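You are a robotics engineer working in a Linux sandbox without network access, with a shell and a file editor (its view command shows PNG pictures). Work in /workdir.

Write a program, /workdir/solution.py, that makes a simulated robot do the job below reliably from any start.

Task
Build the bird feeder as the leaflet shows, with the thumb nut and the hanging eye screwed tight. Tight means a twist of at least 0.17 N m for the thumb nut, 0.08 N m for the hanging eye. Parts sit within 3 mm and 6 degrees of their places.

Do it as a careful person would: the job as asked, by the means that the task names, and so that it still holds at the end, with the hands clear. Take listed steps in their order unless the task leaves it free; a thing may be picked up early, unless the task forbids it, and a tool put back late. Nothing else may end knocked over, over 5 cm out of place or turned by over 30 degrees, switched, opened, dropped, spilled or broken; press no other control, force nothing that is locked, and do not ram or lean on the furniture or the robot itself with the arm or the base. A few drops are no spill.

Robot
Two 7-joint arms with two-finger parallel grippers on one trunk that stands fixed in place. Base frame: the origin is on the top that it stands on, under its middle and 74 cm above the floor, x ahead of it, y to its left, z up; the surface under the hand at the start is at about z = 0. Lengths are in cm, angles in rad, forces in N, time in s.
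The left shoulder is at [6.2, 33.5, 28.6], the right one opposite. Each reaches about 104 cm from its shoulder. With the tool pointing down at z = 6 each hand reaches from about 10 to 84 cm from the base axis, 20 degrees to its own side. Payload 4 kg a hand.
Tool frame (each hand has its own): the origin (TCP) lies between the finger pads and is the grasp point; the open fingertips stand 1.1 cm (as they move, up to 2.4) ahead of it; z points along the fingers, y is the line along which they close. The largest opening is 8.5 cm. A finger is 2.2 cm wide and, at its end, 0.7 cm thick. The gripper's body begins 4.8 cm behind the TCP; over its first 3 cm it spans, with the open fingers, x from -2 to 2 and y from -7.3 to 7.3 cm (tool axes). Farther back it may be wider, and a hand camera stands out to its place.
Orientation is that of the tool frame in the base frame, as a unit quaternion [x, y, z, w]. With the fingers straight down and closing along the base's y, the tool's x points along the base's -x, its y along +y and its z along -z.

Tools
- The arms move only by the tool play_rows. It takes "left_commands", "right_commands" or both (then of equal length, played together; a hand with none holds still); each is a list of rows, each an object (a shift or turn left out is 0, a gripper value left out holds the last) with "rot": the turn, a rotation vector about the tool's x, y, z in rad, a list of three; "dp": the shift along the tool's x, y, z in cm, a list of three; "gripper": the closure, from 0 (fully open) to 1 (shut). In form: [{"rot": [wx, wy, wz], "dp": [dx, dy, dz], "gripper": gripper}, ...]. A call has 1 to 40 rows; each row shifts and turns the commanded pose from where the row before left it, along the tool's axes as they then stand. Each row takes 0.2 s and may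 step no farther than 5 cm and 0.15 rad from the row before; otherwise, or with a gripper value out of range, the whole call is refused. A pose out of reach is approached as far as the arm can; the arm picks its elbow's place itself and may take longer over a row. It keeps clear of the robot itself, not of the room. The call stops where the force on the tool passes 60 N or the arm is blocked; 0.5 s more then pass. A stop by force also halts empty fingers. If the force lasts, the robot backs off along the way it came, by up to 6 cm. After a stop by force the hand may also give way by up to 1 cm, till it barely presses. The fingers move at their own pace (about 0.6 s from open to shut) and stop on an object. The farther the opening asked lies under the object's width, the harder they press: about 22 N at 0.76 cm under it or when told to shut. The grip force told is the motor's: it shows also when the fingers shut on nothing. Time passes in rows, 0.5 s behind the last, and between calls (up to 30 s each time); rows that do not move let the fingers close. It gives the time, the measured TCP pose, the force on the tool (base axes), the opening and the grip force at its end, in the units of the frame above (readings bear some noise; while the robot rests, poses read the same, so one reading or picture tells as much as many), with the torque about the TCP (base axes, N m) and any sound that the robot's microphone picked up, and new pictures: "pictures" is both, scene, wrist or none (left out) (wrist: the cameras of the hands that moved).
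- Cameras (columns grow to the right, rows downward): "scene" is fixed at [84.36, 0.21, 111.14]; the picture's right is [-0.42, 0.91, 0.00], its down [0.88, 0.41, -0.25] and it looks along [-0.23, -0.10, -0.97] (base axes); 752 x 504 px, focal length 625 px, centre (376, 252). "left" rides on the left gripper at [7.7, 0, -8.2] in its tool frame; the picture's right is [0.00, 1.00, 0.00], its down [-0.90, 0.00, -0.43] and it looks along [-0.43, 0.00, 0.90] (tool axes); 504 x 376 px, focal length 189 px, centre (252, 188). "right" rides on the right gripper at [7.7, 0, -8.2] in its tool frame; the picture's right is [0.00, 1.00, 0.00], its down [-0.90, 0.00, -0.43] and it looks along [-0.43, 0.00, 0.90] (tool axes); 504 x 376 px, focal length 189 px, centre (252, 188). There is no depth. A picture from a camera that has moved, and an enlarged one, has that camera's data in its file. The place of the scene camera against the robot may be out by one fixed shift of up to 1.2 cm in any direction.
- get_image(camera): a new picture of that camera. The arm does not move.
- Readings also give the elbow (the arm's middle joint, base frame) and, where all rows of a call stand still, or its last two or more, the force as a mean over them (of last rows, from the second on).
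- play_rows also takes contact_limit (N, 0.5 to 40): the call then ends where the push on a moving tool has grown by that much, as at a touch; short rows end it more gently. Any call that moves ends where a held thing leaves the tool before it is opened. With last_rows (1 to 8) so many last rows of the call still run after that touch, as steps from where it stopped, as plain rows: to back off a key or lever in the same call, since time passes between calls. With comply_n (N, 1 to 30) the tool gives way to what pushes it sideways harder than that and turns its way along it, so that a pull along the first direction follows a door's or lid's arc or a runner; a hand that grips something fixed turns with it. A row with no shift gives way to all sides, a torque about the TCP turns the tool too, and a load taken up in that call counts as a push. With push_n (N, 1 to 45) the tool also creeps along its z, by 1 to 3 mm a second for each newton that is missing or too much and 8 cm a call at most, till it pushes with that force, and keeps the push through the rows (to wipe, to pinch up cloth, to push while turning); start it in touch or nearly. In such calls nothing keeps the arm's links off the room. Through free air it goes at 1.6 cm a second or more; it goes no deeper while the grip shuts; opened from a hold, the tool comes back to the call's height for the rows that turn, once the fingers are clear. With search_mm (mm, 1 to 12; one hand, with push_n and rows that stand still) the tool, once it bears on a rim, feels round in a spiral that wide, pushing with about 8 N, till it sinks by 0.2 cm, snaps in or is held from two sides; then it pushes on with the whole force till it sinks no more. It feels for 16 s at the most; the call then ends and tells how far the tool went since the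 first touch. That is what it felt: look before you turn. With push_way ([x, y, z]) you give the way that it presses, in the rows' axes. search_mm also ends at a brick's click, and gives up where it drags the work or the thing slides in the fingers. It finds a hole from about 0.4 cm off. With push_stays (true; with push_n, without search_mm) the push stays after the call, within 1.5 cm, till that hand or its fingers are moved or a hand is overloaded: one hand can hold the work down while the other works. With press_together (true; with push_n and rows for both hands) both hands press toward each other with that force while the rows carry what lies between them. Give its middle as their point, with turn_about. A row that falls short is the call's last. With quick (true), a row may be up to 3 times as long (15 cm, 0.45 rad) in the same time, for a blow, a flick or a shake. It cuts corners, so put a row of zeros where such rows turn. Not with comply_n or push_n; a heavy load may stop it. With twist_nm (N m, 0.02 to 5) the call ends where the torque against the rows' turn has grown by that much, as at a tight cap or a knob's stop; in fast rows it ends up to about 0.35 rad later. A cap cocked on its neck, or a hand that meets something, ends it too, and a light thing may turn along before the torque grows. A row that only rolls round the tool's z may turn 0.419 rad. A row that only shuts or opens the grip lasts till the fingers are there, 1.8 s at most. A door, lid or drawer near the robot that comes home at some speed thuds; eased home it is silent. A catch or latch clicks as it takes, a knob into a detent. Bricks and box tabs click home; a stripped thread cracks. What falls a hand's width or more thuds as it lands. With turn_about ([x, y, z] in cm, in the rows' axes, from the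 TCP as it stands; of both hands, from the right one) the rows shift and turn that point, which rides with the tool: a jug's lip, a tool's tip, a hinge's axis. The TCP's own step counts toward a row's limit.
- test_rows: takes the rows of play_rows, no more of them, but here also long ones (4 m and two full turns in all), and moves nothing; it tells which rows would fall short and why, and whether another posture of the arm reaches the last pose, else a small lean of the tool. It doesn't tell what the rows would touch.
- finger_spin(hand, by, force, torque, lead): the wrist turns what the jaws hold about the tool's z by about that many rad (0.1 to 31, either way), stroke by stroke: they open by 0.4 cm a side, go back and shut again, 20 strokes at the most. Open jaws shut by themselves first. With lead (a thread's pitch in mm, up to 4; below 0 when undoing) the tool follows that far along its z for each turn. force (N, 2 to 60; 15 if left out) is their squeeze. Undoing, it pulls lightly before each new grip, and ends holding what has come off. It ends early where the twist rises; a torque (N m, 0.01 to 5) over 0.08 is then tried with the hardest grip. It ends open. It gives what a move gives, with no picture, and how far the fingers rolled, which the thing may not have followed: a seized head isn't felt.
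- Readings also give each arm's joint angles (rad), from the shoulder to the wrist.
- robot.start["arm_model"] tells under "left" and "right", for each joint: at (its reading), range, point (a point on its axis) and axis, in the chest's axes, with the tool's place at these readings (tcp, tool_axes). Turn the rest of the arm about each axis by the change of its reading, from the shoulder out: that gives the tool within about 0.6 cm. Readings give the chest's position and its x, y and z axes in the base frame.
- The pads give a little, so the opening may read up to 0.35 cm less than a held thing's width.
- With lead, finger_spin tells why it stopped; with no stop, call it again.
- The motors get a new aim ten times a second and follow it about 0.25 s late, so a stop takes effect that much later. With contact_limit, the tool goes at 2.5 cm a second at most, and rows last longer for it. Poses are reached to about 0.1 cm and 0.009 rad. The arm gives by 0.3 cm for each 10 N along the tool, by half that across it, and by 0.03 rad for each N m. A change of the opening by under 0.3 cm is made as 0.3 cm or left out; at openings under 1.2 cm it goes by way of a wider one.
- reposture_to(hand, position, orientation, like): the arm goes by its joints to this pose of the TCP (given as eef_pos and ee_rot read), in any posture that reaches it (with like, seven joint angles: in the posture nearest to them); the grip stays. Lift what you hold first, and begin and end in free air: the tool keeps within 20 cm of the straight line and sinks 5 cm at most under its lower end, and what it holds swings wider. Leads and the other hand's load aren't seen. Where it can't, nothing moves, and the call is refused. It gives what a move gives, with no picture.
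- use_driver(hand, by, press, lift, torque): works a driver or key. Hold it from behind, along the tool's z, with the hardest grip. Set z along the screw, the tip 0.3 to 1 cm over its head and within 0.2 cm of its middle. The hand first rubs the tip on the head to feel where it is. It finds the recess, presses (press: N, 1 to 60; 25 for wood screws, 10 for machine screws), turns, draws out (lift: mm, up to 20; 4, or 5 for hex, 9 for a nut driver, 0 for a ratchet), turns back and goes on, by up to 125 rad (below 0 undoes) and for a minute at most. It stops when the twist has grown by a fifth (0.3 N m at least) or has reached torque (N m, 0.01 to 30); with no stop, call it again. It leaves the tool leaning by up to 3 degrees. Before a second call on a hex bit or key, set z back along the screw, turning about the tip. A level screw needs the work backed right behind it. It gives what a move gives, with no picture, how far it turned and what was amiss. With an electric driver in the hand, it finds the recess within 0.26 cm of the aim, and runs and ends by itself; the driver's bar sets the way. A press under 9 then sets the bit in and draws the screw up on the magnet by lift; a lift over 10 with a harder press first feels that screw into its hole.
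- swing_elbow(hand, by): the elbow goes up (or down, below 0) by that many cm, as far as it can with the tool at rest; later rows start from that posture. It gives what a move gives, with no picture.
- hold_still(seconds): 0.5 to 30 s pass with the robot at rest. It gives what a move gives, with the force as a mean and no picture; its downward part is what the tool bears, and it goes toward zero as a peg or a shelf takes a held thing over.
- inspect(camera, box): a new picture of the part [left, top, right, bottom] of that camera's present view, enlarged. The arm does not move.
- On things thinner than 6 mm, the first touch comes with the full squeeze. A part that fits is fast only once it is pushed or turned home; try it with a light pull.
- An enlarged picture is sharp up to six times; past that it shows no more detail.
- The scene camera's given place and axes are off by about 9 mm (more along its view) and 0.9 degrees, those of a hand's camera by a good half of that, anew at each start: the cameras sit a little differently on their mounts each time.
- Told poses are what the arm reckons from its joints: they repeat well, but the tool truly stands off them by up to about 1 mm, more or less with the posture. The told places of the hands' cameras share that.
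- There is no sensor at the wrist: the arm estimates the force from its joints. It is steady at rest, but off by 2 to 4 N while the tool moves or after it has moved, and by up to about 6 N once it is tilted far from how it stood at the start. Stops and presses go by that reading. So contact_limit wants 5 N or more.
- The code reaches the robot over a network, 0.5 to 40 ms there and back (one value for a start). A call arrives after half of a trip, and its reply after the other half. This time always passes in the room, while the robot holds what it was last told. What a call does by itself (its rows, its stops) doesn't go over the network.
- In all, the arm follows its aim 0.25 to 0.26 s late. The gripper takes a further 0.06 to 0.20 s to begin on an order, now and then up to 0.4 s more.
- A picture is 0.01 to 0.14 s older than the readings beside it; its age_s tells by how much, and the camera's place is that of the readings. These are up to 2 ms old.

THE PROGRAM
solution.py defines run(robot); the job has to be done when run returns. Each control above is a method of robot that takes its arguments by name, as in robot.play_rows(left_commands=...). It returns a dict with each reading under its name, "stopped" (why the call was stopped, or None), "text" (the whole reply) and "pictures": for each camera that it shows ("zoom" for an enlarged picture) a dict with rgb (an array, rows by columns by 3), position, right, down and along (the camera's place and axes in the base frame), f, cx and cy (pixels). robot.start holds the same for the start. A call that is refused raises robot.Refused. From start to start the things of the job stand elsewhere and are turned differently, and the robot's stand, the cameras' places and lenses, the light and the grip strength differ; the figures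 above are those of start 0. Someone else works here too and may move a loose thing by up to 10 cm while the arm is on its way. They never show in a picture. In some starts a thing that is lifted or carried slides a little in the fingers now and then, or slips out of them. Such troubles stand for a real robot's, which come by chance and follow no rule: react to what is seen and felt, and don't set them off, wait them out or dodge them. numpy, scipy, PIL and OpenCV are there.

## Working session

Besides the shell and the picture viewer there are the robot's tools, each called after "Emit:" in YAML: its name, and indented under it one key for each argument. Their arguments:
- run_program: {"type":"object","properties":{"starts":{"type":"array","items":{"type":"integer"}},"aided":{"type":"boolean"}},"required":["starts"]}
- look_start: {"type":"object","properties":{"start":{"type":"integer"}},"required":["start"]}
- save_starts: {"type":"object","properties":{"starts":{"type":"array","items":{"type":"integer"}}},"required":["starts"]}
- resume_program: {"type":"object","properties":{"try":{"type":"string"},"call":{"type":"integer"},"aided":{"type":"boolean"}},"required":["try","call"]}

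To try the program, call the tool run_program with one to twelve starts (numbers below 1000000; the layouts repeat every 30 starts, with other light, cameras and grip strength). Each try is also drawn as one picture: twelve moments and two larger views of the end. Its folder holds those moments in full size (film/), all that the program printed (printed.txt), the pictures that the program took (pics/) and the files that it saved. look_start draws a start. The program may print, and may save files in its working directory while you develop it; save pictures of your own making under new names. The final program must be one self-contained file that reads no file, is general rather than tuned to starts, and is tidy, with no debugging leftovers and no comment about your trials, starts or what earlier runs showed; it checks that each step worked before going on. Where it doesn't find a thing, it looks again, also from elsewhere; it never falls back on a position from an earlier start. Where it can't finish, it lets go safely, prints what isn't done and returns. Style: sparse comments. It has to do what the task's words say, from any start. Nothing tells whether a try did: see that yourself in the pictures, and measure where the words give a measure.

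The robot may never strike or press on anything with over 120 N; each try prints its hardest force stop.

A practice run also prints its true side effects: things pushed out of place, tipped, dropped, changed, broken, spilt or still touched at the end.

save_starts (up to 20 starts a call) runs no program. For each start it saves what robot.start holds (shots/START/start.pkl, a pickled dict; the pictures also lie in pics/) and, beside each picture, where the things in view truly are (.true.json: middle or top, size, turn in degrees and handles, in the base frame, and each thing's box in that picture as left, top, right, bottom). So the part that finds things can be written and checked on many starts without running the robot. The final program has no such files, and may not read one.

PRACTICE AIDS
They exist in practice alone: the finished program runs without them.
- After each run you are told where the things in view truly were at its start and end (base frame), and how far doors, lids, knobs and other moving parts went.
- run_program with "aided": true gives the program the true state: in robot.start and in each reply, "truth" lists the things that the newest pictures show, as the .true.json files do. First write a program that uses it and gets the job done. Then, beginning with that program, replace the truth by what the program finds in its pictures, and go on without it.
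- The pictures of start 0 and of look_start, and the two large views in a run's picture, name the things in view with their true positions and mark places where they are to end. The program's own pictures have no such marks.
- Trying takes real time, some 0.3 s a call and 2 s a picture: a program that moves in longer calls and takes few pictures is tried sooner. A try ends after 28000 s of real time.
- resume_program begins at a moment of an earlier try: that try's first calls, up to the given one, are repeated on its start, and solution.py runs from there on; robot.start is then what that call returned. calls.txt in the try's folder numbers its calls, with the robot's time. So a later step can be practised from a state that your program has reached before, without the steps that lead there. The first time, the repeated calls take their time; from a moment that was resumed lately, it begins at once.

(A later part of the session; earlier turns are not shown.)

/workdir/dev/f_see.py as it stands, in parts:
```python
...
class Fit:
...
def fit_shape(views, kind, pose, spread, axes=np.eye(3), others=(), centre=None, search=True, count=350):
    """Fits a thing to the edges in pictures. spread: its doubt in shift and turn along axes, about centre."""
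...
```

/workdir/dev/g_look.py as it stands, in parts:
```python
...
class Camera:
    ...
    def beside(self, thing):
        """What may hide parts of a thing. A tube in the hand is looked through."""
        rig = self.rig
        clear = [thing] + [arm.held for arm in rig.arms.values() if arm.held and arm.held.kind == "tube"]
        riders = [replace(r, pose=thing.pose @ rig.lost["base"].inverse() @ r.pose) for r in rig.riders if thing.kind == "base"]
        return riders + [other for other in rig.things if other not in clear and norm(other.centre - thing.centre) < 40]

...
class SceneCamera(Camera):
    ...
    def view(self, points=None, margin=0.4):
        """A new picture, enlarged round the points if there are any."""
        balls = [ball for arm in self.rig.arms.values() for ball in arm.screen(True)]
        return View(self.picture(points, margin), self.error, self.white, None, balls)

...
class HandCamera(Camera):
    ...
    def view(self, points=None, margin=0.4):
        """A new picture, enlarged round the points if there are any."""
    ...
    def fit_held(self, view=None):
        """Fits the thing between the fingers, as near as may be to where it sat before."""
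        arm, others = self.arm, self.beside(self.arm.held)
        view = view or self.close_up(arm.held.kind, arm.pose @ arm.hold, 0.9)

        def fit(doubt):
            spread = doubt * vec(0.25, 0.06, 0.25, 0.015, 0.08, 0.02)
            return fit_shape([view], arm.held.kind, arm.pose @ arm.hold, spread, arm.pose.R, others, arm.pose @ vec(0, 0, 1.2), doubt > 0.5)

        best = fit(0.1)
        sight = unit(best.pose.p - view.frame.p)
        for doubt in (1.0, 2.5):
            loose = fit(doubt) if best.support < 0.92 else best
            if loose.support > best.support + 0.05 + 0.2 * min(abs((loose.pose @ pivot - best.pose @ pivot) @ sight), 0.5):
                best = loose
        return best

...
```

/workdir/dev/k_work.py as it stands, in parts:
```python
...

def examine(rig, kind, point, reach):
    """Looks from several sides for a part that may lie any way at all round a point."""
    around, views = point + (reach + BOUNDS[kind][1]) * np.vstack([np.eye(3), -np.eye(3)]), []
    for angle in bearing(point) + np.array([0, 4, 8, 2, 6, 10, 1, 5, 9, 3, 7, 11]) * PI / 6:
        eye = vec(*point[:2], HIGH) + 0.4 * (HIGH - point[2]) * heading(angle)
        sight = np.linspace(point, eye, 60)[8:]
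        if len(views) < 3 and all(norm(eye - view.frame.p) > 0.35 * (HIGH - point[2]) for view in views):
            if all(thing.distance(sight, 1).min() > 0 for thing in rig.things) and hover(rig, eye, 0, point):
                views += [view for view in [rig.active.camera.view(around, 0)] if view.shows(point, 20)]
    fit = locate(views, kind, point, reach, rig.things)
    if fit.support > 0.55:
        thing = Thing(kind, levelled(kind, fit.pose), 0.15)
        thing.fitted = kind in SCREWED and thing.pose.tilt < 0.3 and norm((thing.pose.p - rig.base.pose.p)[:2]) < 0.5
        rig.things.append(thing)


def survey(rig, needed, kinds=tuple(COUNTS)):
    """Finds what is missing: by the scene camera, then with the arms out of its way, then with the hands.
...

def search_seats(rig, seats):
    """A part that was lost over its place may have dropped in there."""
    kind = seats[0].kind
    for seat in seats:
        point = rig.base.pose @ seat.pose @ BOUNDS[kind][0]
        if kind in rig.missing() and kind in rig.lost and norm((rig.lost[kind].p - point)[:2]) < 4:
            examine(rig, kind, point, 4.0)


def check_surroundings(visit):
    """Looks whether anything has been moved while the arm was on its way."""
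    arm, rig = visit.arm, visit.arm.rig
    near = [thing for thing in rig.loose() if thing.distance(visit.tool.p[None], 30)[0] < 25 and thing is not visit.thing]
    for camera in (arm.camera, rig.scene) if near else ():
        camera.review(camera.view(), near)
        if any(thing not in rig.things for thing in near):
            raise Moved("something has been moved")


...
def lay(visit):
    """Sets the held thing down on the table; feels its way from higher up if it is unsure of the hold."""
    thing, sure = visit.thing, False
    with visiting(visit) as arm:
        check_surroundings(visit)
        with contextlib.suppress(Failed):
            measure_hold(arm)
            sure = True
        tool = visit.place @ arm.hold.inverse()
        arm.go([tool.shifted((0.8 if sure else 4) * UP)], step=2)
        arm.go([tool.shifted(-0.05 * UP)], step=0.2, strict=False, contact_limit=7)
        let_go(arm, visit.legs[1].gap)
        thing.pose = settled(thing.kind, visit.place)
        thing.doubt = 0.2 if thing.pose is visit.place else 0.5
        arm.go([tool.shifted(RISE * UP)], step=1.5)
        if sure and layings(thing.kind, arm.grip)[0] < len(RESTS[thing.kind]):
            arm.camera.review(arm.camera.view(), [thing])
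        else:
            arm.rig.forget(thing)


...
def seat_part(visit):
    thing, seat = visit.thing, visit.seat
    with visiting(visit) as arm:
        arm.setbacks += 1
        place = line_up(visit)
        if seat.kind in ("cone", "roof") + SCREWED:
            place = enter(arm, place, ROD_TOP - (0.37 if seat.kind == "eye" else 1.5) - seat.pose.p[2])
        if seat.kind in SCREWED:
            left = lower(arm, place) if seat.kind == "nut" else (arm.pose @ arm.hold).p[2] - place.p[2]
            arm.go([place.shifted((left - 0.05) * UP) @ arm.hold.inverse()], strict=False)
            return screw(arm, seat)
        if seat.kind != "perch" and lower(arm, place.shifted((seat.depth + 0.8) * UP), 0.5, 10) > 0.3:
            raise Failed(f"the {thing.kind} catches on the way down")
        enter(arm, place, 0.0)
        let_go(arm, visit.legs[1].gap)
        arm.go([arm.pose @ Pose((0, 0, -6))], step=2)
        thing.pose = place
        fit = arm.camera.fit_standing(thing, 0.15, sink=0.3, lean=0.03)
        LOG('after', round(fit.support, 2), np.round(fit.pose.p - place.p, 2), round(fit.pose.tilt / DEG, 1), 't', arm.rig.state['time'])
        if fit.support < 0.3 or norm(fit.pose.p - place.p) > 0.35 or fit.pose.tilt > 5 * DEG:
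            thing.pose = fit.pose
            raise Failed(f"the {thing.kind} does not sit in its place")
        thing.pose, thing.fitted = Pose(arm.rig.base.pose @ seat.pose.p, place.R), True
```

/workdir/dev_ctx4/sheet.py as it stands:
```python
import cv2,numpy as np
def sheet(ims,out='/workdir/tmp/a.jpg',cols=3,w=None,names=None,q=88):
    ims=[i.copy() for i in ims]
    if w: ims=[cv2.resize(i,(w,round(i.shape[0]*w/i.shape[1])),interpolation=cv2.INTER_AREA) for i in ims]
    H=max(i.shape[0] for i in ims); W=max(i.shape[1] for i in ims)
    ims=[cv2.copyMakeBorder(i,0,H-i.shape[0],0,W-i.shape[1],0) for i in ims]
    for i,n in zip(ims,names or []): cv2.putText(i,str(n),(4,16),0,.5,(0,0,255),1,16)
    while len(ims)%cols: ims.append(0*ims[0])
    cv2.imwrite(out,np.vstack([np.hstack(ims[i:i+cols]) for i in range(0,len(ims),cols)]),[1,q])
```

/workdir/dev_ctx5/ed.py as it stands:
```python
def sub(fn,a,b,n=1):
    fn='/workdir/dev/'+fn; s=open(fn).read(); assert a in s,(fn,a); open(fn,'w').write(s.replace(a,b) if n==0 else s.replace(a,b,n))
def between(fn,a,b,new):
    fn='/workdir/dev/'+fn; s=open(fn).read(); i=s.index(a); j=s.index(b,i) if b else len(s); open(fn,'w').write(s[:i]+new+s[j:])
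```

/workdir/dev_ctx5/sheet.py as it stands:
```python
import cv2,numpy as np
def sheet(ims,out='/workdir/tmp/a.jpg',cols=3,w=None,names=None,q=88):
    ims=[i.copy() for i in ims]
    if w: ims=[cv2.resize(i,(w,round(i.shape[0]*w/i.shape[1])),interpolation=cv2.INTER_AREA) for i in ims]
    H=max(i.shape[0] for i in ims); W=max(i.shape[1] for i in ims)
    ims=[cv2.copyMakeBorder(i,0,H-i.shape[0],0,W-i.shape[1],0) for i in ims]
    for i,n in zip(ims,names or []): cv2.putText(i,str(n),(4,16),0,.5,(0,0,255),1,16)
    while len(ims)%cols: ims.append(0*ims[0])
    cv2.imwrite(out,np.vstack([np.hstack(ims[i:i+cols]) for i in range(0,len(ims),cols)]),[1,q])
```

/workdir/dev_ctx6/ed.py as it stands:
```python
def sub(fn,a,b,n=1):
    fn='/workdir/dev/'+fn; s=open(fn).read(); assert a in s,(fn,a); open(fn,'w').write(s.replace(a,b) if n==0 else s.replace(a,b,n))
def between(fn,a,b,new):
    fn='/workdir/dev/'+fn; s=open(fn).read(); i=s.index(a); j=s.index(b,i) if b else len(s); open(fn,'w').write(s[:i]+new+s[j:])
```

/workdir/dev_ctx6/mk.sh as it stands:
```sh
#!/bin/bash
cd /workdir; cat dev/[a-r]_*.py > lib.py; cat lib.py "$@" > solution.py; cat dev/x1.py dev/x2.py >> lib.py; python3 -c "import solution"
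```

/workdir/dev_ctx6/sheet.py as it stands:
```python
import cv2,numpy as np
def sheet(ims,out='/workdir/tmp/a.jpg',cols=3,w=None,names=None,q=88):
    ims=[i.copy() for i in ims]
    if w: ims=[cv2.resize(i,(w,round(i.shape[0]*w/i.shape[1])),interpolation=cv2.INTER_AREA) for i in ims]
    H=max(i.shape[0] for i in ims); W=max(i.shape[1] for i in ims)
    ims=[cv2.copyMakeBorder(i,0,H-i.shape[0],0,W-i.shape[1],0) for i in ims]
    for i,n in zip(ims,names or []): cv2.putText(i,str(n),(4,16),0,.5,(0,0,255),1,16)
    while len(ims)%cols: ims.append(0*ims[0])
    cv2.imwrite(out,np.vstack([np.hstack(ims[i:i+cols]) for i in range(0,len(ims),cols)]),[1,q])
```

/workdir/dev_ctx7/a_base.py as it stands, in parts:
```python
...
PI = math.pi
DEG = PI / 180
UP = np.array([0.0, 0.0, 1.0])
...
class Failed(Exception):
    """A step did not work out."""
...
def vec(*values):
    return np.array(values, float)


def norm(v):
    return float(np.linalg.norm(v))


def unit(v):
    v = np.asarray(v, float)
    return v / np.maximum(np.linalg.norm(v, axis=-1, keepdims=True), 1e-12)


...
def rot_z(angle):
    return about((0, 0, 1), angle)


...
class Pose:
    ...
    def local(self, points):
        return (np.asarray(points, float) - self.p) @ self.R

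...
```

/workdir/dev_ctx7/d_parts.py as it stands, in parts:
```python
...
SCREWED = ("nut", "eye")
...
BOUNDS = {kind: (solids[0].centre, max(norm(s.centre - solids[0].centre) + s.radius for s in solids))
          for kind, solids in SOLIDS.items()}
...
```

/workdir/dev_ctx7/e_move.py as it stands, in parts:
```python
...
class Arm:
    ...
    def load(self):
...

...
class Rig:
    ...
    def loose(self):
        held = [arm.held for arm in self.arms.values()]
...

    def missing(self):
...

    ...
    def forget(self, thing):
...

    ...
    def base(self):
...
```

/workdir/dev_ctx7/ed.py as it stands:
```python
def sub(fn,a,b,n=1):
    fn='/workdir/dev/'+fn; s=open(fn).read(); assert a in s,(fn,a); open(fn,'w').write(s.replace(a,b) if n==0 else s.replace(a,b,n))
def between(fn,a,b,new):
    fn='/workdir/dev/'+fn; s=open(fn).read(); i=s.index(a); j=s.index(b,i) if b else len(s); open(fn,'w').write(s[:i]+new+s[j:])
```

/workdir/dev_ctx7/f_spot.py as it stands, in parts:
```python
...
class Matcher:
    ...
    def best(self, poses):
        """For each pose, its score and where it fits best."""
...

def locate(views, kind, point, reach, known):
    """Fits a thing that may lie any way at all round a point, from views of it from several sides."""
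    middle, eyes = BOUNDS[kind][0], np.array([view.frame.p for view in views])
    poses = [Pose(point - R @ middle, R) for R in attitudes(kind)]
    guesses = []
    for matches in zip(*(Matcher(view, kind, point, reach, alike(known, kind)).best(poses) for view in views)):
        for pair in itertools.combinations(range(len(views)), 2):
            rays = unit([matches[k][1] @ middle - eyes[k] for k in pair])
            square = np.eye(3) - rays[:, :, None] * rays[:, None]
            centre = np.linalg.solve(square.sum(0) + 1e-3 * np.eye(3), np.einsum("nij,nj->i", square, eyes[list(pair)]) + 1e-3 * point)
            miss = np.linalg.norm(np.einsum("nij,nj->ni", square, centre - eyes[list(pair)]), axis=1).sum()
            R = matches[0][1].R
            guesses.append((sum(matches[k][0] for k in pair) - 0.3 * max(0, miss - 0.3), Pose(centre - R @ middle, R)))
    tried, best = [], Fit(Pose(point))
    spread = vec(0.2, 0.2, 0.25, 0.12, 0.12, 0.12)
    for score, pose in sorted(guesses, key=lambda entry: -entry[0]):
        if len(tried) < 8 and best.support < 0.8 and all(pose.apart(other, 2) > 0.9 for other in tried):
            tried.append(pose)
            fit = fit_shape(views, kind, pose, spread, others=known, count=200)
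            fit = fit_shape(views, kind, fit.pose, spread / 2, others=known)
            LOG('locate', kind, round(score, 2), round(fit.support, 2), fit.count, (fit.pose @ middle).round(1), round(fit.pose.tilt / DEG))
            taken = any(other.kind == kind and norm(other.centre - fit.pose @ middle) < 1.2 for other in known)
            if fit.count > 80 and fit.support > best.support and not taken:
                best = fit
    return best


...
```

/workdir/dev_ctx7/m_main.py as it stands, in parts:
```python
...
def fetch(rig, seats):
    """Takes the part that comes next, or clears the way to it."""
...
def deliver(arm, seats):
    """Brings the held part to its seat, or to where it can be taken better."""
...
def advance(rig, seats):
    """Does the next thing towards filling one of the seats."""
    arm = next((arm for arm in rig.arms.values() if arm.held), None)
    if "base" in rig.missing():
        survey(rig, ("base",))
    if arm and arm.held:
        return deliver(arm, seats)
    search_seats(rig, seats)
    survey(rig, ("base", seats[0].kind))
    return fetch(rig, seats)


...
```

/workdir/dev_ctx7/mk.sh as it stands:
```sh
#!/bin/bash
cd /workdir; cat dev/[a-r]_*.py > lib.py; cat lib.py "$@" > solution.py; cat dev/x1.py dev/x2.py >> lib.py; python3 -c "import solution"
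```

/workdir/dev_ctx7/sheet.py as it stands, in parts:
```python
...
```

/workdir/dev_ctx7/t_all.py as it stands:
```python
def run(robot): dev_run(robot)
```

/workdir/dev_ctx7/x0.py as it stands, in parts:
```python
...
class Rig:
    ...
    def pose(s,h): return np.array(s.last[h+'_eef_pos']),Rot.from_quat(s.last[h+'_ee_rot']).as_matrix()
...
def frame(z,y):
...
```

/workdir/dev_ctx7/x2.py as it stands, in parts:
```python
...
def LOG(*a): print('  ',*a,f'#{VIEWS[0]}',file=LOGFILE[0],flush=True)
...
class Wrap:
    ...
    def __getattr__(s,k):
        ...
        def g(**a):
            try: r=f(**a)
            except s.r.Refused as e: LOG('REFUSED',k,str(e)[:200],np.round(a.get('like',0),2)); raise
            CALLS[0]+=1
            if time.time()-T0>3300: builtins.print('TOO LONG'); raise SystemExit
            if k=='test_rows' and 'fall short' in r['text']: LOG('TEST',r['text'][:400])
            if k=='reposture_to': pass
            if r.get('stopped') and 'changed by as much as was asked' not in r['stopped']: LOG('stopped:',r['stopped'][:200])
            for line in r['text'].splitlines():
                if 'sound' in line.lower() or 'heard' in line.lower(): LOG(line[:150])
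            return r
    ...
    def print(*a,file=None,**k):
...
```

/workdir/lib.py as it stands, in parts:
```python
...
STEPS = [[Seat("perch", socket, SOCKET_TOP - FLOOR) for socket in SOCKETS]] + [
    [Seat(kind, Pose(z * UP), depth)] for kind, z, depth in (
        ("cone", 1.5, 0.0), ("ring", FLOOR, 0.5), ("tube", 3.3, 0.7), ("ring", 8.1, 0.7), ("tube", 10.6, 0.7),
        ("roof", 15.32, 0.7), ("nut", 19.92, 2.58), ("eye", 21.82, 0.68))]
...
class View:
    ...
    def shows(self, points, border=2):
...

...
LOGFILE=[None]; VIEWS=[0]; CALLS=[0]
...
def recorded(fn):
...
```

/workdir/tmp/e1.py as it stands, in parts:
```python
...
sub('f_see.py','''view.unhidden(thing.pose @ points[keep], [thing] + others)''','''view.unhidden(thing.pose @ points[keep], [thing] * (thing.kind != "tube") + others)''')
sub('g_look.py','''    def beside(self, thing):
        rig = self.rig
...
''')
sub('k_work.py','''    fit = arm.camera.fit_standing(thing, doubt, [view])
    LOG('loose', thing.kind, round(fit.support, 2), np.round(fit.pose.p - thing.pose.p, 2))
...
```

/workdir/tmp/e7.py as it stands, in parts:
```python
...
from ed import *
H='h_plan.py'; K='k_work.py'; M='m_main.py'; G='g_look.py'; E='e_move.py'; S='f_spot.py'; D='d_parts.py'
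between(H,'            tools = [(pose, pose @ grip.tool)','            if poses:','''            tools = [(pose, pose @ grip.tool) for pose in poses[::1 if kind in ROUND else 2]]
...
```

```bash
cd /workdir; cat tmp/hold.py; cat tmp/st.py tmp/o.py tmp/tr.py
```

```text
import sys,glob; sys.path[:0]=['/workdir','/workdir/dev']
from lib import *
out=[]
for run in sys.argv[2:]:
  seen={}
  for fn in sorted(glob.glob(f'/workdir/runs/{run}/v_*.pkl'))[:340]:
    d=pickle.load(open(fn,'rb'))
    if 'fit_held' not in d['by'] or 'line_up' not in d['by']+['']: continue
    v=recorded(fn); t=v.held
    if seen.get(t.kind,0)>=2: continue
    seen[t.kind]=seen.get(t.kind,0)+1
    others=[o for o in v.things if o is not t and norm(o.centre-t.centre)<40]; piv=v.tool@vec(0,0,1.2)
    def fit(start,doubt): return fit_shape([v],t.kind,start,doubt*vec(.25,.06,.25,.015,.08,.02),v.tool.R,others,piv,doubt>.5)
    ref=fit(t.pose,.1).pose
    for a,s in ((0,(0,0,0)),(7,(0,0,0)),(-7,(0,0,0)),(14,(0,0,.3)),(0,(.4,0,.3)),(0,(-.3,0,.5)),(0,(0,0,.25))):
        start=ref.turned(a*DEG*v.tool.R[:,1],piv).shifted(v.tool.R@s)
        F=[fit(start,k) for k in (.1,1,2.5)]
        out.append(dict(run=run,k=fn[-7:-4],kind=t.kind,a=a,s=s,sup=[f.support for f in F],err=[norm((f.pose.p-ref.p)[:2]) for f in F],
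            rot=[norm(rotvec_of(f.pose.R@ref.R.T))/DEG for f in F],
            along=[abs((f.pose@start.local(piv)-F[0].pose@start.local(piv))@unit(piv-v.frame.p)) for f in F],
            along0=[abs((f.pose.p-F[0].pose.p)@unit(F[0].pose.p-v.frame.p)) for f in F]))
pickle.dump(out,open(sys.argv[1],'wb'))
import sys,glob; sys.path[:0]=['/workdir','/workdir/dev']
from fake import *
import lib
lib.LOGFILE[0]=sys.stdout
def rig_from(run,call):
    d=pickle.load(open(glob.glob('/workdir/runs/'+run.replace('_','_start'))[0]+f'/state_{call:03d}.pkl','rb'))
    F=Fake(0); F.start=st=d['start']; F.ch={h:Chain(st['arm_model'][h],np.array(st['chest position'])) for h in HANDS}
    rig=Rig(F); rig.state.update(d['state']); load_state(rig,d)
    for h,a in rig.arms.items(): F.aim[h]=a.aim; F.q[h]=F.ch[h].settle(a.q,a.aim)[0]; F.gap[h]=a.gap
    return rig,F,[STEPS[d['extra'][0]][k] for k in d['extra'][1]]
import sys,glob; sys.path[:0]=['/workdir','/workdir/dev']
from lib import *
from sheet import *
cols=int(sys.argv[1]); w=int(sys.argv[2]); ims=[]; names=[]
for k in sys.argv[3:]:
    if '_' in k: run=sorted(glob.glob('/workdir/runs/'+k.replace('_','_start')))[0]; continue
    v=recorded(f'{run}/v_{int(k.strip("+")):03d}.pkl'); T=[t for t in v.things if t.kind not in('trunk',) and v.shows(t.centre,-150)]
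    ims.append(overlay(v,T if k.endswith('+') else [],T,.75)); names.append(k+' '+v.name[0]+' '+[b for b in v.by if b not in('close_up','fit_standing')][0]+f' {v.time:.0f}')
sheet(ims,cols=cols,w=w,names=names)
import sys,glob,pickle
run=glob.glob('/workdir/runs/'+sys.argv[1].replace('_','_start'))[0]; names=sys.argv[2].split(','); last={}
for f in sorted(glob.glob(run+'/v_*.pkl')):
    d=pickle.load(open(f,'rb')); T=d.get('truth') or []
    row=[(t['name'].split()[-1],t['centre'],t['yaw'],t['tilt']) for t in T if any(n in t['name'] for n in names)]
    new=[r for r in row if str(r) not in last]
    for r in new: last[str(r)]=1
    if new: print(f[-7:-4],[b for b in d['by'] if b not in('close_up','fit_standing')][0],*new)
```

```bash
cd /workdir; cat > tmp/e2.py <<'EOF'
import sys; sys.path.insert(0,'/workdir/dev')
from ed import *
sub('g_look.py','''        best = fit(0.1)
        sight = unit(best.pose.p - view.frame.p)
''','''        best, pivot, sight = fit(0.1), arm.hold.local(tips), unit(arm.pose @ tips - view.frame.p)
''')
sub('g_look.py','''others, arm.pose @ vec(0, 0, 1.2), doubt > 0.5)''','''others, arm.pose @ tips, doubt > 0.5)''')
sub('g_look.py','''        arm, others = self.arm, self.beside(self.arm.held)
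''','''        arm, others, tips = self.arm, self.beside(self.arm.held), vec(0, 0, 1.2)
''')
EOF
python3 tmp/e2.py; python3 - <<'EOF'
import pickle,numpy as np
D=pickle.load(open('/workdir/tmp/h0.pkl','rb'))+pickle.load(open('/workdir/tmp/h1.pkl','rb'))
for d in D:
    if d['kind'] in('nut','eye') : print(d['run'][:3],d['k'],d['kind'],d['a'],d['s'],np.round(d['sup'],2),np.round(d['err'],2),np.round(d['rot'],0))
EOF
```

```text
033 288 nut 0 (0, 0, 0) [0.94 0.95 0.95] [0.01 0.03 0.15] [0. 1. 1.]
033 288 nut 7 (0, 0, 0) [0.81 0.91 0.94] [0.19 0.1  0.13] [7. 4. 1.]
033 288 nut -7 (0, 0, 0) [0.64 0.92 0.96] [0.19 0.15 0.19] [7. 3. 0.]
033 288 nut 14 (0, 0, 0.3) [0.36 0.73 0.95] [0.38 0.09 0.14] [14.  9.  1.]
033 288 nut 0 (0.4, 0, 0.3) [0.35 0.93 0.95] [0.4  0.02 0.16] [0. 1. 0.]
033 288 nut 0 (-0.3, 0, 0.5) [0.95 0.96 0.96] [0.32 0.32 0.27] [0. 1. 0.]
033 288 nut 0 (0, 0, 0.25) [0.32 0.96 0.96] [0.   0.14 0.2 ] [0. 0. 0.]
033 331 eye 0 (0, 0, 0) [1. 1. 1.] [0.   0.01 0.01] [0. 0. 0.]
033 331 eye 7 (0, 0, 0) [0.31 0.99 1.  ] [0.34 0.01 0.01] [7. 1. 0.]
033 331 eye -7 (0, 0, 0) [0.32 0.99 0.82] [0.34 0.01 0.11] [ 7.  0. 27.]
033 331 eye 14 (0, 0, 0.3) [0.43 0.88 1.  ] [0.69 0.11 0.01] [14.  2.  0.]
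033 331 eye 0 (0.4, 0, 0.3) [0.35 0.85 1.  ] [0.4  0.13 0.01] [0. 5. 1.]
033 331 eye 0 (-0.3, 0, 0.5) [0.73 0.99 1.  ] [0.31 0.22 0.01] [0. 2. 0.]
033 331 eye 0 (0, 0, 0.25) [0.67 1.   1.  ] [0.01 0.02 0.01] [0. 0. 0.]
034 319 nut 0 (0, 0, 0) [0.99 0.99 0.99] [0.   0.04 0.17] [0. 1. 1.]
034 319 nut 7 (0, 0, 0) [0.77 0.99 0.99] [0.19 0.03 0.12] [7. 3. 2.]
034 319 nut -7 (0, 0, 0) [0.67 0.99 0.97] [0.19 0.14 0.2 ] [7. 2. 0.]
034 319 nut 14 (0, 0, 0.3) [0.34 0.79 0.99] [0.4  0.04 0.14] [14.  7.  2.]
034 319 nut 0 (0.4, 0, 0.3) [0.38 0.99 0.99] [0.39 0.05 0.17] [0. 1. 1.]
034 319 nut 0 (-0.3, 0, 0.5) [0.94 0.98 0.98] [0.32 0.3  0.24] [0. 0. 0.]
034 319 nut 0 (0, 0, 0.25) [0.36 0.99 0.98] [0.01 0.15 0.19] [0. 1. 1.]
031 209 nut 0 (0, 0, 0) [0.98 0.99 0.99] [0.   0.04 0.05] [0. 0. 0.]
031 209 nut 7 (0, 0, 0) [0.69 0.97 0.99] [0.21 0.06 0.04] [7. 1. 0.]
031 209 nut -7 (0, 0, 0) [0.72 0.99 0.99] [0.2  0.1  0.06] [7. 2. 1.]
031 209 nut 14 (0, 0, 0.3) [0.36 0.85 0.99] [0.43 0.07 0.06] [14.  4.  0.]
031 209 nut 0 (0.4, 0, 0.3) [0.35 0.99 0.99] [0.4  0.04 0.06] [0. 0. 0.]
031 209 nut 0 (-0.3, 0, 0.5) [0.71 0.96 0.98] [0.32 0.29 0.11] [0. 2. 1.]
031 209 nut 0 (0, 0, 0.25) [0.36 0.99 1.  ] [0.01 0.1  0.07] [0. 1. 0.]
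031 246 eye 0 (0, 0, 0) [0.96 0.99 0.9 ] [0.   0.03 0.86] [ 0.  1. 21.]
031 246 eye 7 (0, 0, 0) [0.65 0.97 0.98] [0.34 0.01 0.14] [7. 1. 1.]
031 246 eye -7 (0, 0, 0) [0.68 0.99 0.98] [0.34 0.05 0.97] [ 7.  1. 27.]
031 246 eye 14 (0, 0, 0.3) [0.61 0.73 0.99] [0.69 0.55 0.14] [14. 13.  1.]
031 246 eye 0 (0.4, 0, 0.3) [0.48 0.93 0.94] [0.41 0.18 0.14] [0. 8. 5.]
031 246 eye 0 (-0.3, 0, 0.5) [0.91 0.98 0.93] [0.3  0.24 1.21] [ 0.  2. 13.]
031 246 eye 0 (0, 0, 0.25) [0.77 0.97 0.99] [0.   0.07 0.08] [0. 1. 1.]
033 240 nut 0 (0, 0, 0) [0.94 0.97 0.99] [0.   0.05 0.18] [0. 1. 1.]
033 240 nut 7 (0, 0, 0) [0.71 0.95 0.98] [0.18 0.03 0.17] [7. 4. 1.]
033 240 nut -7 (0, 0, 0) [0.67 0.99 0.99] [0.19 0.17 0.2 ] [7. 1. 0.]
033 240 nut 14 (0, 0, 0.3) [0.34 0.79 0.98] [0.39 0.03 0.18] [14.  7.  2.]
033 240 nut 0 (0.4, 0, 0.3) [0.32 0.97 0.99] [0.4  0.06 0.19] [0. 1. 1.]
033 240 nut 0 (-0.3, 0, 0.5) [0.84 0.98 0.99] [0.32 0.33 0.27] [0. 0. 0.]
033 240 nut 0 (0, 0, 0.25) [0.33 0.99 0.99] [0.   0.17 0.21] [0. 1. 1.]
033 265 eye 0 (0, 0, 0) [0.64 0.91 0.84] [0.01 0.27 0.56] [ 0.  7. 27.]
033 265 eye 7 (0, 0, 0) [0.43 0.99 0.91] [0.35 0.35 0.27] [7. 1. 8.]
033 265 eye -7 (0, 0, 0) [0.46 0.94 0.9 ] [0.35 0.16 0.22] [ 7. 13. 19.]
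033 265 eye 14 (0, 0, 0.3) [0.44 0.98 0.99] [0.68 0.33 0.35] [14.  0.  1.]
033 265 eye 0 (0.4, 0, 0.3) [0.99 0.99 0.98] [0.35 0.35 0.36] [0. 1. 1.]
033 265 eye 0 (-0.3, 0, 0.5) [0.61 0.95 0.79] [0.28 0.23 0.13] [0. 0. 7.]
033 265 eye 0 (0, 0, 0.25) [0.3  0.99 0.95] [0.   0.34 0.15] [ 0.  1. 13.]
034 241 nut 0 (0, 0, 0) [0.97 0.98 0.98] [0.   0.07 0.19] [0. 1. 1.]
034 241 nut 7 (0, 0, 0) [0.83 0.97 0.98] [0.18 0.02 0.16] [7. 3. 1.]
034 241 nut -7 (0, 0, 0) [0.69 0.97 0.98] [0.19 0.15 0.21] [7. 2. 0.]
034 241 nut 14 (0, 0, 0.3) [0.38 0.78 0.98] [0.37 0.06 0.18] [14.  8.  1.]
034 241 nut 0 (0.4, 0, 0.3) [0.43 0.98 0.98] [0.39 0.05 0.19] [0. 1. 1.]
034 241 nut 0 (-0.3, 0, 0.5) [0.78 0.97 0.97] [0.32 0.34 0.26] [0. 1. 0.]
034 241 nut 0 (0, 0, 0.25) [0.38 0.98 0.98] [0.01 0.17 0.21] [0. 1. 1.]
032 210 nut 0 (0, 0, 0) [0.96 0.96 0.97] [0.   0.07 0.14] [0. 1. 1.]
032 210 nut 7 (0, 0, 0) [0.87 0.95 0.97] [0.15 0.02 0.13] [7. 3. 1.]
032 210 nut -7 (0, 0, 0) [0.78 0.95 0.97] [0.16 0.16 0.16] [7. 2. 0.]
032 210 nut 14 (0, 0, 0.3) [0.47 0.73 0.96] [0.31 0.07 0.13] [14.  9.  1.]
032 210 nut 0 (0.4, 0, 0.3) [0.38 0.98 0.67] [0.4  0.06 0.34] [ 0.  1. 21.]
032 210 nut 0 (-0.3, 0, 0.5) [0.76 0.96 0.98] [0.31 0.27 0.2 ] [0. 0. 0.]
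032 210 nut 0 (0, 0, 0.25) [0.42 0.98 0.98] [0.   0.14 0.16] [0. 0. 0.]
032 252 eye 0 (0, 0, 0) [0.97 0.96 0.89] [0.   0.03 0.64] [ 0.  0. 16.]
032 252 eye 7 (0, 0, 0) [0.49 0.97 0.86] [0.35 0.03 0.79] [ 7.  0. 20.]
032 252 eye -7 (0, 0, 0) [0.5  0.95 0.97] [0.36 0.6  0.57] [ 7. 14. 14.]
032 252 eye 14 (0, 0, 0.3) [0.41 0.92 0.95] [0.71 0.15 0.82] [14.  2. 13.]
032 252 eye 0 (0.4, 0, 0.3) [0.4  0.9  0.94] [0.41 0.08 0.99] [ 0.  3. 21.]
032 252 eye 0 (-0.3, 0, 0.5) [0.81 0.96 0.94] [0.28 0.21 0.98] [ 0.  1. 16.]
032 252 eye 0 (0, 0, 0.25) [0.48 0.94 0.96] [0.01 0.05 0.84] [ 0.  0. 14.]
```

```bash
cd /workdir; cat > tmp/e3.py <<'EOF'
import sys; sys.path.insert(0,'/workdir/dev')
from ed import *
sub('f_spot.py','''def locate(views, kind, point, reach, known):
    """Fits a thing that may lie any way at all round a point, from views of it from several sides."""
''','''def locate(views, kind, point, reach, known, hunches=()):
    """Fits a thing that may lie any way at all round a point, from views of it from several sides."""
    fits = (fit_shape(views, kind, pose, vec(0.15, 0.15, 0.25, 0.02, 0.02, 0.2), others=known) for pose in hunches)
    best = max((fit for fit in fits if fit.count > 80), key=lambda fit: fit.support, default=Fit(Pose(point)))
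    LOG('hunch', kind, round(best.support, 2), best.count, best.pose.p.round(2), round(best.pose.tilt / DEG))
    if best.support > 0.72:
        return best
''')
sub('f_spot.py','''    tried, best = [], Fit(Pose(point))
    spread = vec(0.2, 0.2, 0.25, 0.12, 0.12, 0.12)
''','''    tried, spread = [], vec(0.2, 0.2, 0.25, 0.12, 0.12, 0.12)
''')
sub('f_spot.py','''fit.support > best.support and not taken''','''fit.support > best.support + 0.02 and not taken''')
sub('k_work.py','''def examine(rig, kind, point, reach):''','''def examine(rig, kind, point, reach, hunches=()):''')
sub('k_work.py','''    fit = locate(views, kind, point, reach, rig.things)
''','''    fit = locate(views, kind, point, reach, rig.things, hunches)
''')
between('k_work.py','def search_seats','def check_surroundings','''def search_seats(rig, seats):
    """A part that was lost over its place may have dropped in there; if it sits right, it is left there."""
    kind = seats[0].kind
    for seat in list(seats):
        place = rig.base.pose @ seat.pose
        if kind in rig.missing() and kind in rig.lost and norm((rig.lost[kind].p - place.p)[:2]) < 4:
            turns = [Pose(0.4 * UP * (kind in SCREWED), rot_z(k * PI / 6)) for k in range(6 if kind == "eye" else 1)]
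            examine(rig, kind, place @ BOUNDS[kind][0], 4.0, [place @ turned for turned in turns])
        for thing in rig.loose() if kind not in SCREWED + ("ring",) else ():
            if thing.kind == kind and seat in seats and norm(thing.pose.p - place.p) < 0.3 and thing.pose.tilt < 4 * DEG:
                thing.pose, thing.doubt, thing.fitted = place, 0.0, True
                seats.remove(seat)


''')
sub('k_work.py','''            thing.pose = fit.pose
            raise Failed(f"the {thing.kind} does not sit in its place")''','''            arm.rig.forget(thing)
            raise Failed(f"the {thing.kind} does not sit in its place")''')
sub('m_main.py','''    search_seats(rig, seats)
    survey(rig, ("base", seats[0].kind))
    return fetch(rig, seats)
''','''    search_seats(rig, seats)
    if seats:
        survey(rig, ("base", seats[0].kind))
        fetch(rig, seats)
''')
sub('m_main.py','''    if arm and arm.held:
        return deliver(arm, seats)
''','''    if arm and arm.held:
        deliver(arm, seats)
        return
''')
EOF
python3 tmp/e3.py; bash dev/mk.sh dev/x1.py dev/x2.py dev/t_all.py; grep -n "locate\|examine" runs/034_start13/log.txt | head -20; grep -n "locate" runs/034_start22/log.txt | head; grep -n "locate" runs/034_start6/log.txt | head
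```

```text
147:   locate perch 1.44 0.79 602 [45.3 -6.5  1.9] 98 #108
148:   locate perch 1.4 0.4 600 [45.2 -6.6  1.8] 104 #108
149:   locate perch 1.37 0.79 601 [45.3 -6.5  1.9] 98 #108
150:   locate perch 1.36 0.43 613 [45.3 -6.5  2.5] 88 #108
151:   locate perch 1.35 0.79 601 [45.3 -6.5  1.9] 98 #108
152:   locate perch 1.34 0.79 601 [45.3 -6.5  1.9] 98 #108
153:   locate perch 1.34 0.49 589 [45.2 -6.5  2.1] 96 #108
154:   locate perch 1.29 0.63 355 [45.2 -6.5  1.9] 15 #108
223:   locate ring 0.87 0.34 778 [46.6 -5.2  1.7] 70 #173
224:   locate ring 0.85 0.35 1316 [46.7 -5.2  2.1] 21 #173
225:   locate ring 0.85 0.59 1480 [46.6 -5.1  2.6] 9 #173
226:   locate ring 0.84 0.32 801 [46.6 -5.2  1.8] 70 #173
227:   locate ring 0.84 0.6 1483 [46.6 -5.1  2.6] 9 #173
228:   locate ring 0.83 0.37 1264 [46.7 -5.4  2.4] 42 #173
229:   locate ring 0.83 0.59 1481 [46.6 -5.1  2.6] 9 #173
230:   locate ring 0.83 0.58 1484 [46.6 -5.1  2.6] 9 #173
323:   locate roof 1.55 0.96 982 [46.9 -4.9 17.9] 0 #257
365:   locate nut 1.53 0.39 588 [46.8 -4.8 22.1] 91 #285
366:   locate nut 1.52 0.38 547 [47.  -4.9 22.5] 141 #285
367:   locate nut 1.52 0.38 545 [46.9 -4.9 22.5] 140 #285
168:   locate perch 1.52 0.78 421 [ 51.1 -13.7   4.7] 14 #115
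169:   locate perch 1.45 0.36 549 [ 52.  -13.9   6.5] 56 #115
170:   locate perch 1.44 0.37 618 [ 51.6 -14.5   3. ] 120 #115
171:   locate perch 1.44 0.36 612 [ 50.3 -13.5   3. ] 120 #115
172:   locate perch 1.41 0.35 599 [ 51.9 -14.6   3.7] 101 #115
173:   locate perch 1.41 0.78 432 [ 51.1 -13.7   4.7] 17 #115
174:   locate perch 1.41 0.75 455 [ 51.1 -13.7   4.7] 8 #115
175:   locate perch 1.4 0.41 585 [ 50.8 -12.9   6.4] 51 #115
194:   locate perch 1.42 0.89 621 [ 49.8 -14.7   2.3] 97 #135
214:   locate perch 1.49 0.63 420 [ 51.1 -13.6   4.8] 12 #156
180:   locate perch 1.57 0.76 390 [ 52.6 -15.6   4.6] 7 #110
181:   locate perch 1.56 0.55 628 [ 52.7 -15.6   4.9] 169 #110
182:   locate perch 1.5 0.53 596 [ 52.6 -15.6   4.7] 168 #110
183:   locate perch 1.49 0.73 416 [ 52.6 -15.6   4.6] 17 #110
184:   locate perch 1.48 0.38 605 [ 53.  -15.1   3. ] 132 #110
185:   locate perch 1.45 0.38 623 [ 52.9 -15.4   4.2] 151 #110
186:   locate perch 1.44 0.41 567 [ 52.  -15.5   3.5] 132 #110
187:   locate perch 1.43 0.34 550 [ 51.5 -16.2   5.5] 78 #110
229:   locate cone 1.83 0.64 622 [50.9 -9.8  2.8] 0 #150
230:   locate cone 1.83 0.63 618 [50.9 -9.8  2.8] 0 #150
```

```bash
cd /workdir; cat > tmp/hu.py <<'EOF'
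import sys,glob; sys.path[:0]=['/workdir','/workdir/dev']
from lib import *
import lib; lib.LOGFILE[0]=sys.stdout
for a in sys.argv[1:]:
    run,k,kind=a.split(':'); k=int(k); run='/workdir/runs/'+run.replace('_','_start')
    V=[recorded(f'{run}/v_{i:03d}.pkl') for i in range(k-2,k+1)]; V=[v for v in V if 'examine' in v.by]; T=V[-1].things
    base=[t for t in T if t.kind=='base'][0]
    print(a,len(V),[(t['centre'],t['tilt']) for t in V[-1].truth or [] if kind in t['name'] and norm(np.array(t['centre'][:2])-base.pose.p[:2])<9])
    for seat in [s for S in STEPS for s in S if s.kind==kind]:
        place=base.pose@seat.pose
        if any(t.kind==kind and norm(t.pose.p-place.p)<1 for t in T) or not all(v.shows(place.p) for v in V): continue
        H=[place@Pose(0.4*UP*(kind in SCREWED),rot_z(k*PI/6)) for k in range(6 if kind=='eye' else 1)]
        F=[fit_shape(V,kind,p,vec(0.15,0.15,0.25,0.02,0.02,0.2),others=T) for p in H]
        for f in F: print('   ',round(f.support,2),f.count,(f.pose.p-place.p).round(2),round(f.pose.tilt/DEG,1))
EOF
OMP_NUM_THREADS=1 python3 tmp/hu.py 034_13:285:nut 034_22:115:perch 034_6:110:perch 034_13:108:perch 034_13:173:ring 034_6:150:cone 034_13:257:roof; python3 tmp/o.py 3 500 034_13 283 284 285 034_22 113 114 115
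```

```text
034_13:285:nut 3 [([46.9, -4.9, 21.3], 0)]
    0.72 435 [-0.01 -0.05  0.63] 0.1
034_22:115:perch 3 [([60.0, -12.6, 3.1], 0), ([51.3, -13.6, 3.1], 0), ([50.2, -4.8, 3.1], 0), ([59.0, -3.8, 3.1], 0)]
    0.79 447 [ 0.06 -0.11 -0.06] 0.3
034_6:110:perch 3 [([56.9, -8.0, 3.1], 0), ([52.7, -15.6, 3.1], 3), ([45.0, -11.5, 3.1], 0)]
    0.69 415 [ 0.05 -0.01  0.1 ] 0.4
034_13:108:perch 3 [([44.0, -7.7, 2.3], 98), ([42.7, -0.3, 3.1], 0), ([51.2, -9.4, 3.1], 0), ([51.4, -0.7, 3.1], 0)]
    0.11 447 [-0.15 -0.12 -0.15] 0.1
034_13:173:ring 3 [([46.5, -5.3, 2.8], 8)]
    0.43 1517 [-0.43 -0.2   0.13] 3.5
    0.22 1253 [ 0.09 -0.02  0.43] 0.5
034_6:150:cone 3 [([51.0, -9.7, 2.9], 0)]
    0.63 619 [-0.15  0.08 -0.06] 0.3
034_13:257:roof 3 [([46.9, -4.8, 17.6], 0)]
    0.96 981 [-0.1   0.04 -0.06] 0.2
```

View /workdir/tmp/a.jpg

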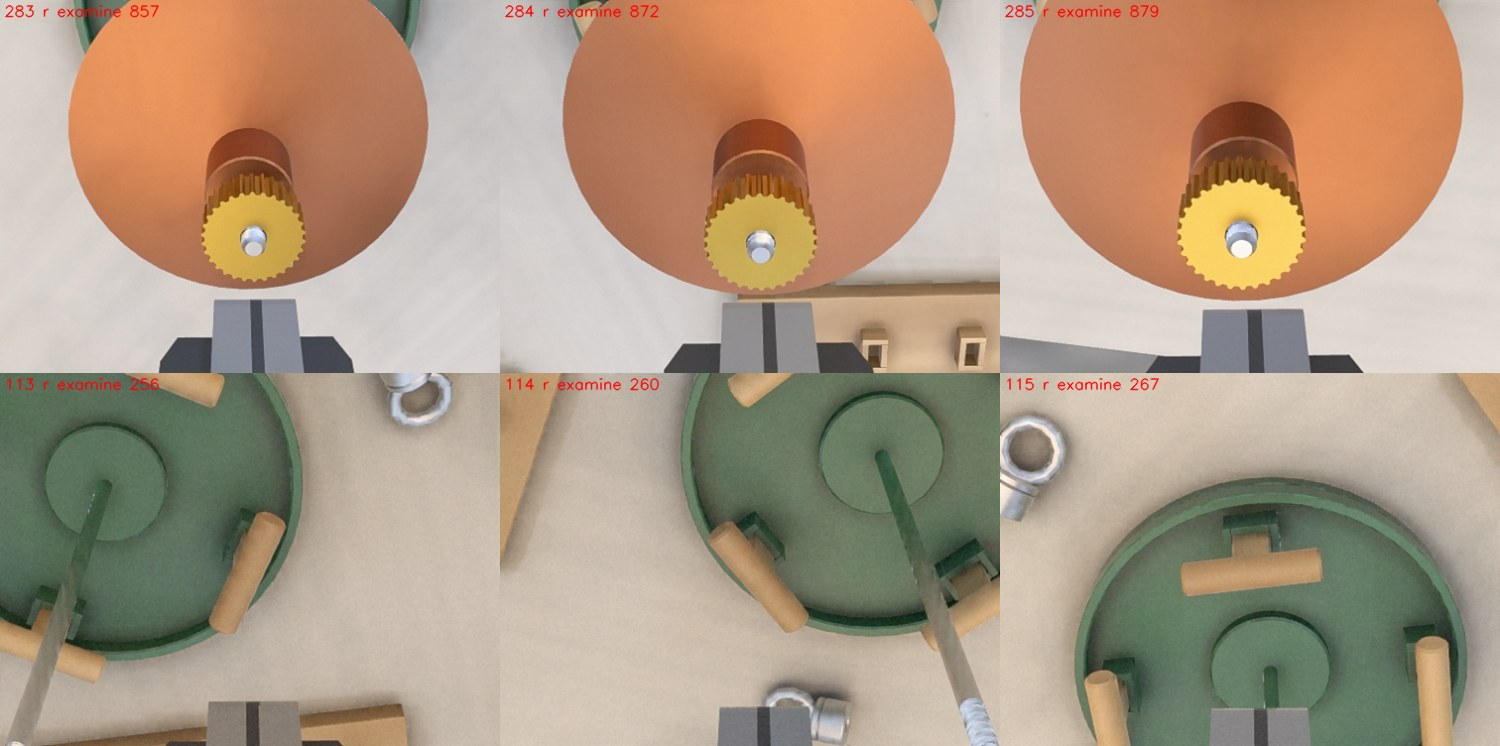

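```bash
cd /workdir; python3 - <<'EOF'
import sys; sys.path.insert(0,'/workdir/dev')
from ed import *
sub('f_spot.py','if best.support > 0.72:','if best.support > 0.6:')
EOF
bash dev/mk.sh dev/x1.py dev/x2.py dev/t_all.py; cat tmp/plan.py tmp/all.sh; python3 -m pyflakes lib.py 2>/dev/null | head; OMP_NUM_THREADS=1 timeout 500 python3 tmp/plan.py 3 | tail -5
```

```text
import sys; sys.path[:0]=['/workdir','/workdir/dev']
from fake import *
import lib
class Stop(Exception): pass
def do(v,s):
    a=v.arm
    if rig.active is not a: a.other.park()
    rig.active=a; r=F.rep
    try: a.travel(v.legs); a.set_gap(v.legs[0].gap); a.go([l.pose for l in v.legs[1:]])
    except Blocked as e: rig.barred.append((a,v.tool)); out.append(s+f'[{e} {v.thing.kind} {v.legs[0].pose.p.round()}]'); return None
    return s+'*'*(F.rep>r)
def job():
  for seats in STEPS:
    k=seats[0].kind; seats=list(seats); s=k[:2]+':'; it=0
    while seats:
        it+=1
        if it>16: raise Stop(s+'LOOP')
        a=next((a for a in rig.arms.values() if a.held),None); P=Planner(rig,seats)
        if not a:
            try: v=P.choose([t for t in rig.of_kind(k) if not t.fitted])
            except Failed as e:
                th=([t for t in rig.of_kind(k) if not t.fitted]+[Thing(k,Pose())])[0]; out.append(s+'FAIL'+str(th.centre.round())); th.fitted=True; th.pose=rig.base.pose@seats.pop().pose; continue
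            a=v.arm; r=do(v,s+a.name[0]+'!'*v.aside+'?'*(rig.caution<1))
            if not r: continue
            s=r; a.held,a.hold,a.grip=v.thing,v.grip.tool.inverse(),v.grip; a.set_gap(v.grip.width); a.go([v.legs[0].pose],strict=False); aside=v.aside
            continue
        t=a.held; w=None
        for ample in () if aside else (rig.supposing,contextlib.nullcontext):
            with ample(): w=w or (a.grip.final and visit_to_seat(a,t,a.hold,a.grip.width,seats)) or P.relay(a,t,a.hold,a.grip)
        if not w:
            s+='a'; w=next(filter(None,(best_visit(visits_to_lay(a,t,a.hold,a.grip.width,places_at(t.kind,a.grip,p)),2) for p in good_spots(rig,t,a,[a],12))),None)
            if not w: raise Stop(s+'NOROOM')
        r=do(w,s+('>' if w.seat else '^' if w.place.tilt<.1 else '/' if w.place.tilt<.7 else '_'))
        if not r: continue
        s=r; a.held=None; a.set_gap(w.legs[-1].gap); t.pose=settled(t.kind,w.place)
        if not w.seat and rest_of(t)==len(RESTS[t.kind]): t.pose=resting(t.kind,RESTS[t.kind][1],w.place.yaw).shifted(t.centre*vec(1,1,0))
        if not w.seat: t.pose=standing(t,t.pose)
        if w.seat:
            k in SCREWED and a.go([a.pose@Pose((0,0,-6))]); t.fitted=True; seats.remove(w.seat); out.append(s); s=k[:2]+':'; it=0
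        else: a.go([w.legs[0].pose],strict=False)
for n in map(int,sys.argv[1:]):
    F=Fake(n); rig=Rig(F); rig.things+=truth_of(n); t0=time.time(); out=[]; lib.LOGFILE[0]=open("/dev/null","w"); [setattr(a.camera,"calibrated",True) for a in rig.arms.values()]; rig.ground=[t.centre[:2] for t in rig.things[1:] if t.kind!='leaflet']
    R=np.random.default_rng(n+int(os.environ.get('DROP',0)))
    for t in rig.loose() if os.environ.get('DROP') else ():
        if t.kind not in FIXTURES+('roof',) and R.random()<.7:
            old=t.pose
            for _ in range(9):
                t.pose=resting(t.kind,R.choice(RESTS[t.kind][1:]),R.uniform(0,7)).shifted((old@BOUNDS[t.kind][0]+R.normal(0,3,3))*vec(1,1,0))
                if rig.plausible(t): break
            else: t.pose=old
    try: job()
    except (Stop,Failed) as e: out.append(str(e))
    print(n,' '.join(out),'sim',round(F.t),'cpu',round(time.time()-t0),flush=True)
#!/bin/bash
cd /workdir; export OMP_NUM_THREADS=1
timeout 3000 python3 $1 $(seq 0 2 29) > tmp/p0.txt 2>&1 &
timeout 3000 python3 $1 $(seq 1 2 29) > tmp/p1.txt 2>&1; wait; cat tmp/p0.txt tmp/p1.txt | sort -s -n -k1,1 | cut -c1-${2:-220}
3 pe:r> pe:r> pe:r> pe:r> co:r> ri:r> tu:r> ri:r>* tu:r> ro:r> nu:r>* ey:r_l^l> sim 261 cpu 18
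```

```bash
cd /workdir; sed -i 's/time.time()-T0>3300/time.time()-T0>5400/' dev/x2.py; bash dev/mk.sh dev/x1.py dev/x2.py dev/t_all.py
```

```text
(no output)
```

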